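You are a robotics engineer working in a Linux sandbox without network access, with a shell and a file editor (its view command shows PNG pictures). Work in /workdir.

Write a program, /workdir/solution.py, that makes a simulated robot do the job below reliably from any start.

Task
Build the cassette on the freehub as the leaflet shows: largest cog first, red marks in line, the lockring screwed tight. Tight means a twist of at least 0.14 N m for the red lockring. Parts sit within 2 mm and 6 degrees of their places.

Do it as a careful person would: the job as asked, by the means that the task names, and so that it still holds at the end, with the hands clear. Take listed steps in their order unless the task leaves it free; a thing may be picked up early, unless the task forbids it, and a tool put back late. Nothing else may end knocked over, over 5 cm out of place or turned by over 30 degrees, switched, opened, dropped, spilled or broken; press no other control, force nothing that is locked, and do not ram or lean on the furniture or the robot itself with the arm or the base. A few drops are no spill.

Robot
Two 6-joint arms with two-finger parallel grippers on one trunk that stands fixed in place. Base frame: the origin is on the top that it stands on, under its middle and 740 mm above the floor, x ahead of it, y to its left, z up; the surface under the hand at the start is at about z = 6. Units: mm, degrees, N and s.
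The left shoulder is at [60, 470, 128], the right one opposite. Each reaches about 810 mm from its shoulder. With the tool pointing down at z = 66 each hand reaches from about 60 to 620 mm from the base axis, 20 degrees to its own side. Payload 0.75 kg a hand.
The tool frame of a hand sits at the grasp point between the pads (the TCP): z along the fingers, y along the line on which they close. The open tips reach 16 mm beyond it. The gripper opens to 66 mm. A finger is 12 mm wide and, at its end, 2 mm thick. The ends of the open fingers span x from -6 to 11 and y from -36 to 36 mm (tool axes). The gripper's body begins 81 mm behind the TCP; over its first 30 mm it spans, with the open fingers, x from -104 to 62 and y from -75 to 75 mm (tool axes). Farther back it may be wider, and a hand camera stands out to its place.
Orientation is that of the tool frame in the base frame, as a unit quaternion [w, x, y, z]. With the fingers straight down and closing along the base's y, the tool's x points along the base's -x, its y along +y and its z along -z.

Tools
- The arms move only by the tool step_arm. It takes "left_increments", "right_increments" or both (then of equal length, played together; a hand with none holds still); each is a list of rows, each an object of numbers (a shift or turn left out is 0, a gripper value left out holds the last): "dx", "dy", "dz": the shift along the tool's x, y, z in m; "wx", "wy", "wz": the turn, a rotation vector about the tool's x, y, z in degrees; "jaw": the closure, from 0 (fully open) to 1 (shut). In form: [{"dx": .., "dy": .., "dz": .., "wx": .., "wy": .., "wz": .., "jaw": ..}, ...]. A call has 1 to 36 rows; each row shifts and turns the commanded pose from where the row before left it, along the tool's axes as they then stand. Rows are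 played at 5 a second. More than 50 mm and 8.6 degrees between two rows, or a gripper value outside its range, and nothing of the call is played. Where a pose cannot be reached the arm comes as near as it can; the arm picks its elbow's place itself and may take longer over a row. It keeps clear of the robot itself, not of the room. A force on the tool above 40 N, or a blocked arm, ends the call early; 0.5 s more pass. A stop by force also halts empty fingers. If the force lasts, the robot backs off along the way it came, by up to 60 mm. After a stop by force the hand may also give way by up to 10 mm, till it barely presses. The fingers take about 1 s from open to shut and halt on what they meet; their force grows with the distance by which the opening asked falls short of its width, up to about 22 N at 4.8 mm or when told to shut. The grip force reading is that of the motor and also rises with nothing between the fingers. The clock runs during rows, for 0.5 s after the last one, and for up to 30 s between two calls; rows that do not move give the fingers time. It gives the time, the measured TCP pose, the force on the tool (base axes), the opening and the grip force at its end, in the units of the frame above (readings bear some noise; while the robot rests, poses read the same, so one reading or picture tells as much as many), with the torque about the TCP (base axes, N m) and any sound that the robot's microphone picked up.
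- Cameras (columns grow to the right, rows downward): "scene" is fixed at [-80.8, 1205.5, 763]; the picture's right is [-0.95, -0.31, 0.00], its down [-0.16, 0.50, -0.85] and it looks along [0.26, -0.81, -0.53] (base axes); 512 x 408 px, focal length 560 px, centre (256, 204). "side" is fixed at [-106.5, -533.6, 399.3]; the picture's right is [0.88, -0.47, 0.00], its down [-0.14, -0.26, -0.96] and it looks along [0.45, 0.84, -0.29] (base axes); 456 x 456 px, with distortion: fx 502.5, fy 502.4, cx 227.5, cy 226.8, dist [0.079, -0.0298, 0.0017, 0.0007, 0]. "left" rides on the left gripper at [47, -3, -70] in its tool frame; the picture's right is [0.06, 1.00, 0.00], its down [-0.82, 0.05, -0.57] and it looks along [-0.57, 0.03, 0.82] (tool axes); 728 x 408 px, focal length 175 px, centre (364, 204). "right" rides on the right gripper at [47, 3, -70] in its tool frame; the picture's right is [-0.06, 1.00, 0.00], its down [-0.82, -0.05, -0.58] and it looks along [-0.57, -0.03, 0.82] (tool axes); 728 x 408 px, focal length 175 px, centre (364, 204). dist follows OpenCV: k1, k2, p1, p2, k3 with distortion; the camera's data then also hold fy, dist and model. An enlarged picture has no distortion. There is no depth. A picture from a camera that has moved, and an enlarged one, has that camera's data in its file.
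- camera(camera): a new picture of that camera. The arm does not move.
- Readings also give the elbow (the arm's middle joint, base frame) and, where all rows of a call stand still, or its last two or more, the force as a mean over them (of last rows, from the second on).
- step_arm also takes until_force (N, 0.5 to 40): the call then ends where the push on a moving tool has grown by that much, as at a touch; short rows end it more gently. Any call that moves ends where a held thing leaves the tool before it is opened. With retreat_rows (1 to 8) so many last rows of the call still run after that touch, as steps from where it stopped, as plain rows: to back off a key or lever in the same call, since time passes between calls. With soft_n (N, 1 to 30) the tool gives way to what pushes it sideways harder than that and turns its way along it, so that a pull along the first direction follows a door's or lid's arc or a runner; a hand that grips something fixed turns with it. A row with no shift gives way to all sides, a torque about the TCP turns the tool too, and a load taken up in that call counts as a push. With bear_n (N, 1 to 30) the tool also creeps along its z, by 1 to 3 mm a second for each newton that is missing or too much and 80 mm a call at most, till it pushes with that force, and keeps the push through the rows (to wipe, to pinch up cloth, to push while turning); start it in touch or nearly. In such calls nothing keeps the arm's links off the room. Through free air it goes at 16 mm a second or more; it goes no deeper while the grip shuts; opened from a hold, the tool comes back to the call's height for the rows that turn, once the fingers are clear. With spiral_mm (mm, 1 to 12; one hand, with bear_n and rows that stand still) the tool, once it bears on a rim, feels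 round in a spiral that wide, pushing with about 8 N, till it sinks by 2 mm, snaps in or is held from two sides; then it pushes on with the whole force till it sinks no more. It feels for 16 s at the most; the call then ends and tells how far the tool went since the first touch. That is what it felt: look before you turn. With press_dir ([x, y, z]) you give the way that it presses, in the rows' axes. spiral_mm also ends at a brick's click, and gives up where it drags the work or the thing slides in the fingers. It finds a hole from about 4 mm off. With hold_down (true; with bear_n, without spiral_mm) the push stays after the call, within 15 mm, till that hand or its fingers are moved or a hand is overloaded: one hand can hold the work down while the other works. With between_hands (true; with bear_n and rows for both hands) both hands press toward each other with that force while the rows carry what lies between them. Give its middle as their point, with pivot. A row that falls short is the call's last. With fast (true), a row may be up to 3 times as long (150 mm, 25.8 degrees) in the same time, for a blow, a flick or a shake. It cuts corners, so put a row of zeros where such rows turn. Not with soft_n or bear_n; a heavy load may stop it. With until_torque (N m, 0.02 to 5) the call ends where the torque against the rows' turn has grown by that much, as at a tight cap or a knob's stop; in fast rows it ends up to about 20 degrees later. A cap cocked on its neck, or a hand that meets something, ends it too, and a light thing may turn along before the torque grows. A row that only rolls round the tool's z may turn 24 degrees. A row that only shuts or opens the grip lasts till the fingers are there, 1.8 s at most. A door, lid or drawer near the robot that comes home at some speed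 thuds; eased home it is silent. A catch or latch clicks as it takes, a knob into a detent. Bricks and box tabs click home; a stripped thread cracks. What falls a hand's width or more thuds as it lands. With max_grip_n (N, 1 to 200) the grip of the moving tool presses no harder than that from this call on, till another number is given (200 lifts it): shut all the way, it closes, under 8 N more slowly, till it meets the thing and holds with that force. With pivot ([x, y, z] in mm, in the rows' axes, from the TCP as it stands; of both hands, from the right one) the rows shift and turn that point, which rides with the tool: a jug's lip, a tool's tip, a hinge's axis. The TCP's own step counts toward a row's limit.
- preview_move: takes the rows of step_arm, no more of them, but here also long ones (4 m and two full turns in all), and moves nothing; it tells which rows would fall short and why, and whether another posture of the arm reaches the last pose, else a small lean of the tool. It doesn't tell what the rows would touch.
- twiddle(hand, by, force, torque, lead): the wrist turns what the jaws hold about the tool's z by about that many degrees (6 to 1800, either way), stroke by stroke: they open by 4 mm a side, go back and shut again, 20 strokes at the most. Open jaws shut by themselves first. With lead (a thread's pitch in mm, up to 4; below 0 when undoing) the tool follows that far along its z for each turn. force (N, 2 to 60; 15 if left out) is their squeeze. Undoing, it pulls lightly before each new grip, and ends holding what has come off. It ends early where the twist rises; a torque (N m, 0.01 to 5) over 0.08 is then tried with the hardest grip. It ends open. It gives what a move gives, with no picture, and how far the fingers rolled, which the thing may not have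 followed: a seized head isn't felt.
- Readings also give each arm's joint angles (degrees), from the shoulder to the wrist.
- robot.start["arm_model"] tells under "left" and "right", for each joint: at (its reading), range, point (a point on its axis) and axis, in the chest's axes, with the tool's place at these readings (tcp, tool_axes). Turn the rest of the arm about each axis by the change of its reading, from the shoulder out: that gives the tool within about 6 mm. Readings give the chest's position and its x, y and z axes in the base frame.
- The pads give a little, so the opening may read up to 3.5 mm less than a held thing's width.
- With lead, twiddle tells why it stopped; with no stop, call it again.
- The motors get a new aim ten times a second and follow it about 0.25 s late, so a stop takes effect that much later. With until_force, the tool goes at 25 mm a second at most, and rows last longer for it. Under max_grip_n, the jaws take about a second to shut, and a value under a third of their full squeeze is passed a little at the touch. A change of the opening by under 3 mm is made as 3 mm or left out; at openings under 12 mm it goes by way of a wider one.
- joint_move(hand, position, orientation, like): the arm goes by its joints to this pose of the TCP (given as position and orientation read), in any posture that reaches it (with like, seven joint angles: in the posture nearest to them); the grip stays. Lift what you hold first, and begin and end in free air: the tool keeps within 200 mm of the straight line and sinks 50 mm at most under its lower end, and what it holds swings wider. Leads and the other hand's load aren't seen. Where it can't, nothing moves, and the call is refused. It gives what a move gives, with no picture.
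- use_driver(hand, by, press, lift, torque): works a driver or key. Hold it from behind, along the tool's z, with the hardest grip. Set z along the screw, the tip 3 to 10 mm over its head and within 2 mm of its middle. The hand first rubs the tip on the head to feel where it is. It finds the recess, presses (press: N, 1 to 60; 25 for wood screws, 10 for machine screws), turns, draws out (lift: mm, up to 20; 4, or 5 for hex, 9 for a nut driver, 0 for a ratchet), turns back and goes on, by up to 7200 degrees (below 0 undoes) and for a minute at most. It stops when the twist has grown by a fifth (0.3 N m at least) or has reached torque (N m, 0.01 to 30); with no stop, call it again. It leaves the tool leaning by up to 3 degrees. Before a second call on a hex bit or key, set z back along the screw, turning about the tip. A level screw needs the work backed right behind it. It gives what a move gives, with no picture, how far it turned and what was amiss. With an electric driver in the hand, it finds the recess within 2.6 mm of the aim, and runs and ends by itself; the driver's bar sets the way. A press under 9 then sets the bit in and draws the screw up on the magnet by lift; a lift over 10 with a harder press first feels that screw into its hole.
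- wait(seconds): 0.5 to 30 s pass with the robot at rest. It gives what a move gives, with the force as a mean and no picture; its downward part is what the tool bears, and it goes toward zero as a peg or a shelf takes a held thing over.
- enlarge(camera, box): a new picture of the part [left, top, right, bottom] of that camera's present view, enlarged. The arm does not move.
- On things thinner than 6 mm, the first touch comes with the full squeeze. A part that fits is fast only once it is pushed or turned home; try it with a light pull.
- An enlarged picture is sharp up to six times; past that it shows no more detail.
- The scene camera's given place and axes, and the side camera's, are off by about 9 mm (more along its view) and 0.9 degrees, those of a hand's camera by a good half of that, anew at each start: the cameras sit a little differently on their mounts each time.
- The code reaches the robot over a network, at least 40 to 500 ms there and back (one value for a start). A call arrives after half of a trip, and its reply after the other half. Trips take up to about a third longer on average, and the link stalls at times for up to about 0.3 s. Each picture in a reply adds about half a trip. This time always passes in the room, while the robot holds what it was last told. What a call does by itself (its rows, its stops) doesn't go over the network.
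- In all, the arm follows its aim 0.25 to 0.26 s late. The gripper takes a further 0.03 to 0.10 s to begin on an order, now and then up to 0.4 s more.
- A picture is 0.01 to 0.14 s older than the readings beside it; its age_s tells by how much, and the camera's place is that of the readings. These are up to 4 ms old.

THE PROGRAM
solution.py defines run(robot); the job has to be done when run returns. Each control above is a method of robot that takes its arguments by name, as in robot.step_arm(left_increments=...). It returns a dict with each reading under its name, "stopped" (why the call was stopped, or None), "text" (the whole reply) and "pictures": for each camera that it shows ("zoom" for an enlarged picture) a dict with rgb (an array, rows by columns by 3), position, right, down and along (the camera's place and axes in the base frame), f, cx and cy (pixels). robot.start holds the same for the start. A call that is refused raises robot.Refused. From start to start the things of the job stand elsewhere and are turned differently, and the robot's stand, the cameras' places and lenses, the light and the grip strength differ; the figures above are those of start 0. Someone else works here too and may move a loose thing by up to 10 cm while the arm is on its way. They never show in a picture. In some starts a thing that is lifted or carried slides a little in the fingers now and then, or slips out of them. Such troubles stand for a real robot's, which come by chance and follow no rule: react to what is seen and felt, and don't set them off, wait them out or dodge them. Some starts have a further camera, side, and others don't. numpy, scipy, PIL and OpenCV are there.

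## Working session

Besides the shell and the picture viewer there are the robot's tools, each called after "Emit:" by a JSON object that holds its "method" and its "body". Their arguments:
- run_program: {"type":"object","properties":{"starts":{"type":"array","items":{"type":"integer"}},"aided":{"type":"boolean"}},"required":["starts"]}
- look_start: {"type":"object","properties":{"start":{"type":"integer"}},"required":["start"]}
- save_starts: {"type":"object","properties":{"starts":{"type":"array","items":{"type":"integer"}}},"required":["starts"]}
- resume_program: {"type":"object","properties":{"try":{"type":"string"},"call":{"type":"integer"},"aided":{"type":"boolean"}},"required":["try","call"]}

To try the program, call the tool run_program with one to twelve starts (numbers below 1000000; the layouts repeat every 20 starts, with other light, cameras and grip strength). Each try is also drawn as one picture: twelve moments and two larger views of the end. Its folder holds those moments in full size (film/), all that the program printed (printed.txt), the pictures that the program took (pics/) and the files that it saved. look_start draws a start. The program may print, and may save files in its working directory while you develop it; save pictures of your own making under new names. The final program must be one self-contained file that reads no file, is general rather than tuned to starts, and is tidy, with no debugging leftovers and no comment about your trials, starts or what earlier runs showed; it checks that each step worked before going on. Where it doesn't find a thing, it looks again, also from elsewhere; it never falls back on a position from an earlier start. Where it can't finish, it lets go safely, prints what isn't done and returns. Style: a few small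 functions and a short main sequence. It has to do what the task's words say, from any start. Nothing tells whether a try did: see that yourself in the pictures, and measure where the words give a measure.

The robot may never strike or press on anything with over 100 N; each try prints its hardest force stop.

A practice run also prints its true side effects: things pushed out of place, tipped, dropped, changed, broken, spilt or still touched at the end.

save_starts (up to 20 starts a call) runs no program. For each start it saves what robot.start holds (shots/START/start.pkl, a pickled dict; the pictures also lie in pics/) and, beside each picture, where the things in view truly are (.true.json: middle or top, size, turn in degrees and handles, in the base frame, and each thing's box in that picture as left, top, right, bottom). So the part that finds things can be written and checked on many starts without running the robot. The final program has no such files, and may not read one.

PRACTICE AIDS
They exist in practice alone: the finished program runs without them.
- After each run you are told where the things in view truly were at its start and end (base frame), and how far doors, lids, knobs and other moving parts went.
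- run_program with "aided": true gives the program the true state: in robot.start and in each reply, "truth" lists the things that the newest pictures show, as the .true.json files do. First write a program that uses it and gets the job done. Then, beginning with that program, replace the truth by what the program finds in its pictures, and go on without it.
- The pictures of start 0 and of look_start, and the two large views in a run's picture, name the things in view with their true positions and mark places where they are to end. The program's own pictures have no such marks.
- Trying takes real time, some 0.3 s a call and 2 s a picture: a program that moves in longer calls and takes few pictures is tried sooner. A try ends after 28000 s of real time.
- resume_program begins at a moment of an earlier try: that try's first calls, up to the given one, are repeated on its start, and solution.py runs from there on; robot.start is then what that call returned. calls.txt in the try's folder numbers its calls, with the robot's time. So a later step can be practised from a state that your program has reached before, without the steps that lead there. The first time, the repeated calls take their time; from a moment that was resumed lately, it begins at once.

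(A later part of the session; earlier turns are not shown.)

View /workdir/view/out.png

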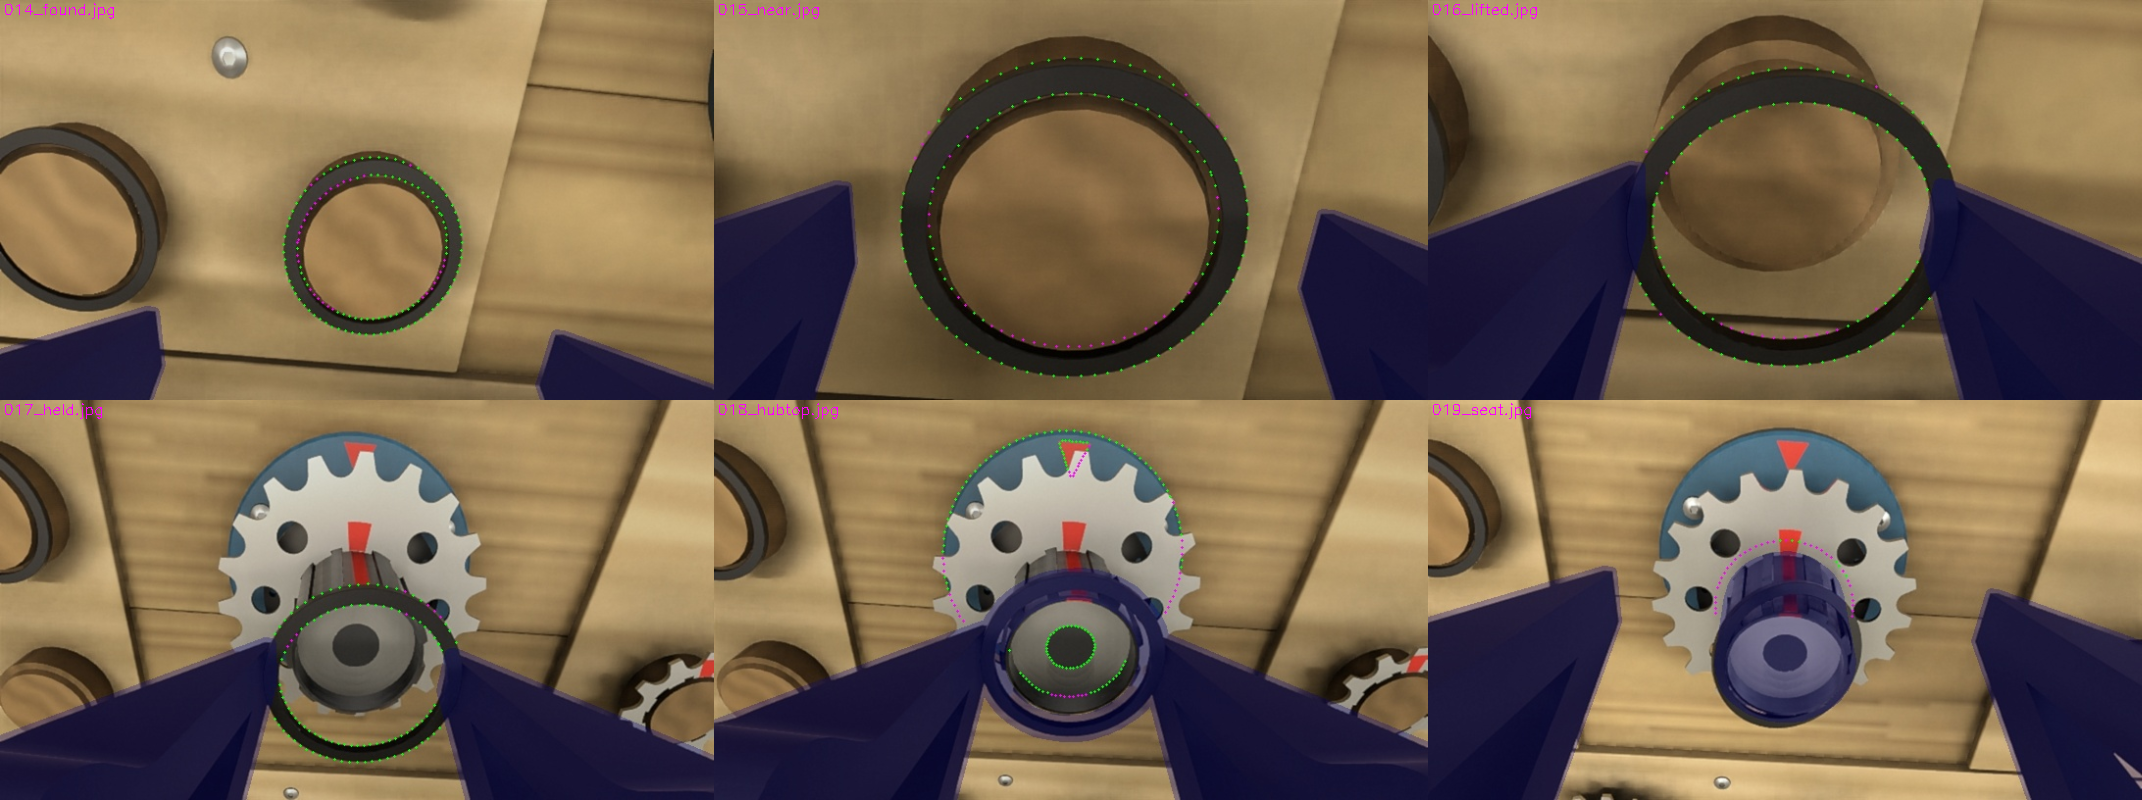

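```bash
cd /workdir && cat v2/a_base.py
```

```text
"""Build the cassette on the freehub: shim, cogs and spacers in turn, then the lockring."""
from collections import namedtuple

import cv2
import numpy as np
from numpy.linalg import inv, norm
from scipy.spatial.transform import Rotation

# The hand, in its own frame: the edges of a finger's end, and the middle between the two ends.
DOWN = np.diag([-1.0, 1.0, -1.0])
FINGER = np.array([[14.4, 12.6, -7.7], [9.39, 1.5, 17.3], [9.4, 0, 17.2], [-0.54, 0, 17.05], [-9.5, 2.5, -8.0]])
TIP = np.array([4.4, 0, 17.1])
# Degrees by which each joint's aim must lead it to bear the arm's weight, and to overcome its friction.
SAG, FRICTION = np.array([[0, -0.3, 0.1, 0.1, -0.15, 0], [0.05, 0.45, 0.22, 0.15, 0.1, 0.05]])
# A tooth's flank: its phase in degrees from the tip, and its height over the pitch circle.
TOOTH = ([0, 43, 49, 56, 64, 71, 79, 86, 94, 109, 131, 154, 180],
         [2, 2, 1.55, 0.91, 0.1, -0.59, -1.31, -1.82, -2.24, -2.79, -3.26, -3.54, -3.64])
# Weights of red, green and blue that tell each kind of surface from what lies round it.
BRIGHT, STEEL, RED, BLUE, GOLD, DARK = np.array(
    [[.3, .3, .4], [-.3, 0, 1.3], [1, -.8, -.2], [-.7, 0, .7], [.4, .6, -1.2], [-.8, -.2, 0]])
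# The freehub: height of its top rim, and from there the face of its foot and the seat of the first part.
TOP, FOOT, SEAT = 71.8, -67.6, -38.1
BORE = 16.3
ROUND = np.arange(0, 360, 10)


# Poses are 4 x 4 matrices, in mm; angles are in degrees.

def turn(*vector):
    return Rotation.from_rotvec(np.ravel(vector), degrees=True).as_matrix()


def pose(p=(0, 0, 0), R=np.eye(3)):
    M = np.eye(4)
    M[:3, :3], M[:3, 3] = R, p
    return M


def spin(*vector):
    return pose(R=turn(*vector))


def apply(M, points):
    return np.asarray(points) @ M[:3, :3].T + M[:3, 3]


def offset(A, B):
    """The shift and the turn that take pose B to pose A."""
    return np.r_[A[:3, 3] - B[:3, 3], Rotation.from_matrix(A[:3, :3] @ B[:3, :3].T).as_rotvec(degrees=True)]


def moved(M, shift, rotation=(0, 0, 0)):
    return pose(M[:3, 3] + shift, turn(rotation) @ M[:3, :3])


def bearing(v):
    return np.degrees(np.arctan2(v[1], v[0]))


def tilt(M):
    return np.degrees(np.arccos(min(1, abs(M[2, 2]))))


def polar(r, a, z=0):
    return np.c_[r * np.cos(np.radians(a)), r * np.sin(np.radians(a)), z + 0 * np.asarray(a)]


# An outline tells, for an eye in the thing's frame, rows of [point, direction of the edge, colour on its left].

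def curve(f, t, colour):
    return np.c_[f(t), f(t + 0.5) - f(t - 0.5), np.tile(colour, (len(t), 1))]


def arc(r, z, colour, middle=0, half=180, n=60):
    return curve(lambda a: polar(r, a, z), middle + half * (2 * np.arange(n) + 1 - n) / n, colour)


def path(corners, colour, counts):
    return np.vstack([curve(lambda t: a + np.outer((t + 1) / (n + 1), b - a), np.arange(n), colour)
                      for a, b, n in zip(corners, corners[1:], counts) if n])


def wall(r, height, colour, eye, bore=False):
    edge = arc(r, 0, colour, n=72)
    facing = ((eye - edge[:, :3])[:, :2] * edge[:, :2]).sum(1) > 0
    edge[facing != bore, 2] = -height
    return edge


def hub_outline(eye):
    """The freehub's frame lies in the middle of its top rim; the red arrow on its foot is on its -x."""
    near, arrow = bearing(eye), np.array([[-31, 0], [-41.5, 5], [-41.5, -5], [-31, 0]])
    return np.vstack([arc(6.05, -6.75, -BRIGHT, n=40), arc(14.85, -6.65, BRIGHT, near + 180, 70, 30),
                      arc(14.96, -0.14, BRIGHT, near, 75, 30), arc(44.2, FOOT, BLUE, near, 120, 80),
                      path(np.c_[arrow, [FOOT + 1.8] * 4], RED, [10, 8, 10])])


def finger_outline(gap):
    right = FINGER + [0, gap / 2, 0]
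    return np.vstack([path(right, DARK, [16, 0, 12, 16]), path(right[::-1] * [1, -1, 1], DARK, [16, 12, 0, 16])])


# A part's frame lies in the middle of its top face; a cog's red mark is on its -x.

Part = namedtuple('Part', 'name radius height outline clarity teeth', defaults=[1, 0])


def cog(teeth):
    pitch = 6.35 / np.sin(np.pi / teeth)
    phases = (360 * np.arange(teeth)[:, None] + [-20, 20, 60, 75, 115, 160, 200, 245, 285, 300]).ravel()
    edge = curve(lambda t: polar(pitch + np.interp(abs((t + 180) % 360 - 180), *TOOTH), 180 + t / teeth), phases, STEEL)
    return Part(f'{teeth}-tooth cog', pitch + 1.5, 1.8, lambda eye: edge, 1, teeth)


def shim_outline(eye):
    return np.vstack([arc(21, 0, GOLD, n=72), arc(17.9, 0, -GOLD, bearing(eye), 100, 40)])


def spacer_outline(eye):
    return np.vstack([wall(21, 2.56, DARK, eye), wall(17.9, 2.56, -DARK, eye, bore=True)])


SHIM, SPACER = Part('gold shim', 21, 1.85, shim_outline, 0.7), Part('spacer', 21, 2.56, spacer_outline, 0.6)
LOCKRING = Part('lockring', 19.4, 12, lambda eye: arc(19.4, 0, RED))
HUB_FOOT = Part('freehub', 44.2, 4.2, lambda eye: arc(44.2, 0, BLUE))


def variants(yaws=(0,), tilts=(), heights=(0,)):
    leans = [np.zeros(3)] + [t * axis for k, t in enumerate(tilts, 1) for axis in polar(1, np.arange(0, 360, 60 / k))]
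    return [pose([0, 0, z], turn(lean) @ turn(0, 0, a)) for z in heights for lean in leans for a in yaws]


def tooth_turns(part):
    return np.arange(-2, 3) * 72 / part.teeth if part.teeth else (0,)


class Picture:
    """A hand camera's picture, with the pose from which it was taken."""

    def __init__(self, shot, lens):
        self.image = cv2.GaussianBlur(shot['rgb'].astype('f4'), (0, 0), 0.8)
        self.f, self.centre, self.lens = shot['f'], np.array([shot['cx'], shot['cy']]) - 0.5, lens

    def pixels(self, points):
        p = apply(inv(self.lens), points)
        return self.centre + self.f * p[..., :2] / np.maximum(p[..., 2:], 1)

    def sample(self, u, blur=0):
        image = cv2.GaussianBlur(self.image, (0, 0), blur) if blur > 0.5 else self.image
        return cv2.remap(image, *np.moveaxis(u.astype('f4'), -1, 0), cv2.INTER_LINEAR, borderValue=(np.nan,) * 3)

    def hide(self, *clouds):
        """Blank out what some points enclose; a second cloud leaves a hole."""
        hulls = [cv2.convexHull(np.int32(self.pixels(points))) for points in clouds]
        cv2.fillPoly(self.image, hulls, (np.nan,) * 3)
        cv2.polylines(self.image, hulls, True, (np.nan,) * 3, 7)

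    def search(self, outline, W, span, variants=(np.eye(4),), step=0.5):
        """The variant of pose W, shifted in W's plane, whose outline meets the most contrast, and its score."""
        eye = apply(inv(W), self.lens[:3, 3])
        flat = lambda p: (p[..., :2] - eye[:2]) * eye[2] / (eye[2] - p[..., 2:]) / step
        edges = [outline(apply(inv(V), eye)) for V in variants]
        spots = [flat(apply(V, edge[:, :3])) - flat(V[:3, 3]) for V, edge in zip(variants, edges)]
        half, room = int(np.abs(spots).max()) + 2, int(span / step)
        g = np.arange(-half - room, half + room + 1) * step
        grid = apply(W, np.stack(np.meshgrid(g, g, [0]), -1)[:, :, 0])
        top = self.sample(self.pixels(grid), 0.6 * step * self.f / norm(eye))
        slope = np.stack(np.gradient(top, axis=(1, 0)))
        slope = np.nan_to_num(slope / (np.sqrt((slope ** 2).sum((0, 3), keepdims=True)) + 8))
        best = W, -np.inf
        for V, edge, spot in zip(variants, edges, spots):
            along = flat(apply(V, edge[:, :3] + 0.01 * edge[:, 3:6])) - flat(V[:3, 3]) - spot
            left = along[:, ::-1] * [-1, 1] * np.sign(eye[2]) / norm(along, axis=1, keepdims=True)
            score = 0
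            for axis in (0, 1):
                kernel = np.zeros((2 * half + 1, 2 * half + 1, 3), 'f4')
                np.add.at(kernel, tuple(np.int32(spot.T[::-1] + half + 0.5)), left[:, [axis]] * edge[:, 6:] / len(edge))
                score = score + cv2.matchTemplate(slope[axis], kernel, cv2.TM_CCORR)
            if score.max() > best[1]:
                at = (np.array(cv2.minMaxLoc(score)[3]) - room) * step
                best = W @ pose([*(eye[:2] + (at - eye[:2]) * (1 - V[2, 3] / eye[2])), V[2, 3]], V[:3, :3]), score.max()
        return best

    def edges(self, edge, W, reach):
        """Where an outline is drawn, its normals, and how far along them the picture's own edges lie."""
        u = self.pixels(apply(W, edge[:, :3]))
        along = self.pixels(apply(W, edge[:, :3] + 0.01 * edge[:, 3:6])) - u
        n = along[:, ::-1] * [-1, 1] / (norm(along, axis=1, keepdims=True) + 1e-12)
        s = np.arange(-reach - 1, reach + 1.01, 0.5)
        v = self.sample(u[:, None] + s[:, None] * n[:, None])
        drop = v[:, :-2] - v[:, 2:]
        seen = np.isfinite(drop).all((1, 2))
        d = np.nan_to_num((drop * edge[:, None, 6:]).sum(-1))
        i, k = np.arange(len(d)), d[:, 1:-1].argmax(1) + 1
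        a, b, c = d[i, k - 1], d[i, k], d[i, k + 1]
        at = s[k + 1] + np.clip(0.25 * (a - c) / np.minimum(a - 2 * b + c, -1e-6), -0.25, 0.25)
        return u, n, at, seen, seen & (b > 2.5), np.sign(np.nan_to_num(drop[i, k]) @ BRIGHT)

    def fit(self, outline, W, spread=(3, 3, 3, 3, 3, 3), reach=1.5):
        """Refine a pose, and the glow of bright over dark, on the edges; also gives the share of them that fit."""
        scale, x = self.f / norm(W[:3, 3] - self.lens[:3, 3]), np.zeros(7)
        placed, stiff = lambda x: W @ pose(x[:3], turn(x[3:6])), np.diag(1 / np.r_[spread, 0.5] ** 2)
        for r in np.geomspace(max(reach * scale, 2), 2, 6):
            edge = outline(apply(inv(placed(x)), self.lens[:3, 3]))
            u, n, at, seen, found, glow = self.edges(edge, placed(x), r)
            error = lambda x: (((self.pixels(apply(placed(x), edge[:, :3])) - u) * n).sum(1) - at + glow * x[6]) * found
            for _ in range(4):
                e = error(x)
                J = np.stack([(error(x + d) - e) / 1e-3 for d in np.eye(7) * 1e-3], 1)
                weighed = J.T / (1 + (e / (0.2 * r)) ** 2) ** 2 / (0.4 * r) ** 2
                x = x - np.linalg.solve(weighed @ J + stiff, weighed @ e + stiff @ x)
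        good = found & (abs(error(x)) < max(0.7, 0.12 * scale))
        return placed(x), good.sum() / max(seen.sum(), 0.5 * len(edge))

    def locate(self, part, W, span, tilts=(), heights=(0,), step=0.5):
        """A part's pose within some span of pose W, and how well it fits: about 1 where it is plainly seen."""
        W = self.search(part.outline, W, span, variants(tooth_turns(part), tilts, heights), step)[0]
        W, share = self.fit(part.outline, W, (3, 3, 6 * step, 4, 4, 3 if part.teeth else 0.1), 3 * step)
        if part.teeth:
            turns = 360 * np.arange(part.teeth) / part.teeth
            points = np.stack([polar(r, 180 + turns) for r in (19, 20, 21)])
            redness = np.nan_to_num(self.sample(self.pixels(apply(W, points))) @ RED).mean(0)
            W = W @ spin(0, 0, turns[redness.argmax()] * (redness.max() > 45))
        return W, share / part.clarity


def lens_pose(shot):
    axes = np.stack([shot['right'], shot['down'], shot['along']], 1)
    return pose(shot['position'], Rotation.from_matrix(axes).as_matrix())


class Hand:
    """One arm. `aim` is its commanded pose, `read` its measured one, and `tool` that with its lean put right."""

    def __init__(self, robot, side):
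        self.robot, self.side, self.model = robot, side, robot.start['arm_model'][side]
        self.shoulder = np.add(robot.start['chest position'], self.model['point'][1])
        self.note(robot.start)
        self.aim, self.lean = self.read, np.eye(3)
        self.camera = self.mount = inv(self.read) @ lens_pose(robot.start['pictures'][side])

    def note(self, reply):
        w, x, y, z = reply[self.side + '_orientation']
        self.read = pose(reply[self.side + '_position'], Rotation.from_quat([x, y, z, w]).as_matrix())
        self.gap, self.joints = reply[self.side + '_finger_gap'], reply[self.side + '_joint angles']
        return reply

    @property
    def tool(self):
        return pose(self.read[:3, 3], self.lean @ self.read[:3, :3])

    def level(self, W):
        """Correct the hand's lean by a thing that is known to stand level, and give that thing's pose anew."""
        before = self.tool
        self.lean = turn(np.degrees(np.cross(W[:3, 2], [0, 0, 1]))) @ self.lean
        return self.tool @ inv(before) @ W

    def within_reach(self, goal, axis=None):
        """Slant a pose about its point until the wrist is near enough to the shoulder."""
        axis = np.cross(goal[:3, 3] - self.shoulder, [0, 0, 1]) if axis is None else axis
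        for _ in range(50):
            if norm(goal[:3, 3] - 200 * self.lean.T @ goal[:3, 2] - self.shoulder) > 585:
                goal = moved(goal, 0, axis / norm(axis))
        return goal

    def rows(self, aim, step=30):
        d = offset(aim, self.aim)
        n, rows = int(max(norm(d[:3]) / step, norm(d[3:]) / 8)) + 1, []
        for _ in range(n):
            row = np.r_[d[:3] @ self.aim[:3, :3] / 1000, d[3:] @ self.aim[:3, :3]] / n
            rows.append(dict(zip(('dx', 'dy', 'dz', 'wx', 'wy', 'wz'), row.tolist())))
            self.aim = moved(self.aim, d[:3] / n, d[3:] / n)
        return rows

    def play(self, rows, **options):
        rows = rows + [{'dx': 0.0}]
        for i in range(0, len(rows), 36):
            reply = self.note(self.robot.step_arm(**{self.side + '_increments': rows[i:i + 36]}, **options))
            if reply['stopped']:
                self.aim = self.read
                break
        return reply

    def go(self, *goals, step=30):
        rows = []
        for goal in map(self.within_reach, goals):
            rows += self.rows(pose(goal[:3, 3], self.lean.T @ goal[:3, :3]), step)
        return self.play(rows)

    def travel(self, goal):
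        """Go to a pose over the top of everything on the bench."""
        raised = lambda M: moved(M, [0, 0, max(0, 135 - M[2, 3])])
        return self.go(raised(self.tool), raised(goal), goal)

    def push(self, shift, step=30, **options):
        return self.play(self.rows(moved(self.aim, shift), step), **options)

    def jacobian(self):
        """How the tool shifts and turns for one degree of each joint."""
        M, axes = np.eye(4), []
        for rest, now, point, axis in zip(self.model['at'], self.joints, self.model['point'], self.model['axis']):
            if any(axis):
                axes.append((M[:3, :3] @ axis, apply(M, point)))
                M = M @ pose(point, turn(np.multiply(axis, now - rest))) @ inv(pose(point))
        return np.array([np.r_[np.radians(np.cross(u, apply(M, self.model['tcp']) - p)), u] for u, p in axes]).T

    def settle(self, goal, held=np.eye(4), sideways=0.8, height=1.0, tries=8):
        """Bring a frame on the hand to rest on a pose in spite of the joints' friction, pulling each just enough."""
        for _ in range(tries):
            miss, J = offset(goal, self.tool @ held), self.jacobian()
            if norm(miss[:2]) > 2 or abs(miss[2]) > height or norm(miss[3:]) > 1.2:
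                need = np.linalg.solve(J, offset(goal @ inv(held), self.tool))
            elif norm(miss[:2]) > sideways:
                need = np.r_[0, 0, 0, np.linalg.solve(J[:2, 3:5], miss[:2]), 0]
            else:
                return True
            way, pull = np.sign(need), np.linalg.solve(J, offset(self.aim, self.read))
            harder = way * (pull - SAG) + np.maximum(0.5 * abs(need), 0.06)
            enough = SAG + way * np.clip(harder, abs(need) + FRICTION, abs(need) + 3 * FRICTION + 0.7)
            lead = J @ np.where(abs(need) < min(0.06, sideways / 6), SAG + 0.7 * (pull - SAG), enough)
            reply = self.play(self.rows(moved(self.read, lead[:3], lead[3:])))
            if reply['stopped'] or reply[self.side + '_wrist_force'][2] > 20:
                self.play(self.rows(self.read))
                break
        return False

    def jaws(self, gap, **options):
        return self.play([{'jaw': float(np.clip(1 - gap / 66, 0, 1))}, {'dx': 0.0}], **options)

    def enlarged(self, box):
        shot = self.robot.enlarge(camera=self.side, box=[int(b) for b in box])['pictures']['zoom']
        self.read = lens_pose(shot) @ inv(self.mount)
        return shot

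    def close_up(self, points):
        wide = Picture(self.robot.start['pictures'][self.side], self.tool @ self.camera)
        u, size = wide.pixels(points), np.array(wide.image.shape[1::-1])
        low = np.clip(u.min(0), 0, size - 40)
        return self.enlarged(np.r_[low, np.clip(u.max(0), low + 40, size)])

    def picture(self, shot):
        pic = Picture(shot, self.tool @ self.camera)
        finger = np.vstack([FINGER, FINGER[[1, 3]] + 2.6 * (FINGER[[0, 4]] - FINGER[[1, 3]])]) + [0, self.gap / 2, 0]
        for side in (1, -1):
            pic.hide(apply(self.tool, finger * [1, side, 1]))
        return pic

    def look(self, W, radius, depth=0):
        """A picture enlarged round a disc or a cylinder, with the fingers blanked out."""
        return self.picture(self.close_up(apply(W, np.vstack([polar(radius, ROUND), polar(radius, ROUND, -depth)]))))

    def see(self, part, W, span, tilts=(), heights=(0,)):
        """Look for a part within some span of a pose; gives its pose and the share of its outline that fits."""
        return self.look(W, part.radius + span + 3).locate(part, W, span, tilts, heights, 0.5 if span < 10 else 0.8)

    def calibrate(self):
        """Find where the camera truly sits on the hand, from the open fingers."""
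        outline = lambda eye: finger_outline(self.gap)
        pic = Picture(self.robot.camera(camera=self.side)['pictures'][self.side], self.camera)
        guesses = [pic.search(outline, pose([0, 0, z]), 20, step=1)[0] for z in range(-16, 17, 4)]
        fits = [pic.fit(outline, guess, (3, 3, 3, .3, .3, .3), 2) for guess in guesses]
        self.camera = inv(max(fits, key=lambda found: found[1])[0]) @ self.camera
        pic = Picture(self.close_up(apply(self.tool, outline(None)[:, :3])), self.camera)
        fingers, share = pic.fit(outline, np.eye(4), (2, 2, 2, .4, .4, .4), 1)
        self.camera = inv(fingers) @ self.camera
        return share
```

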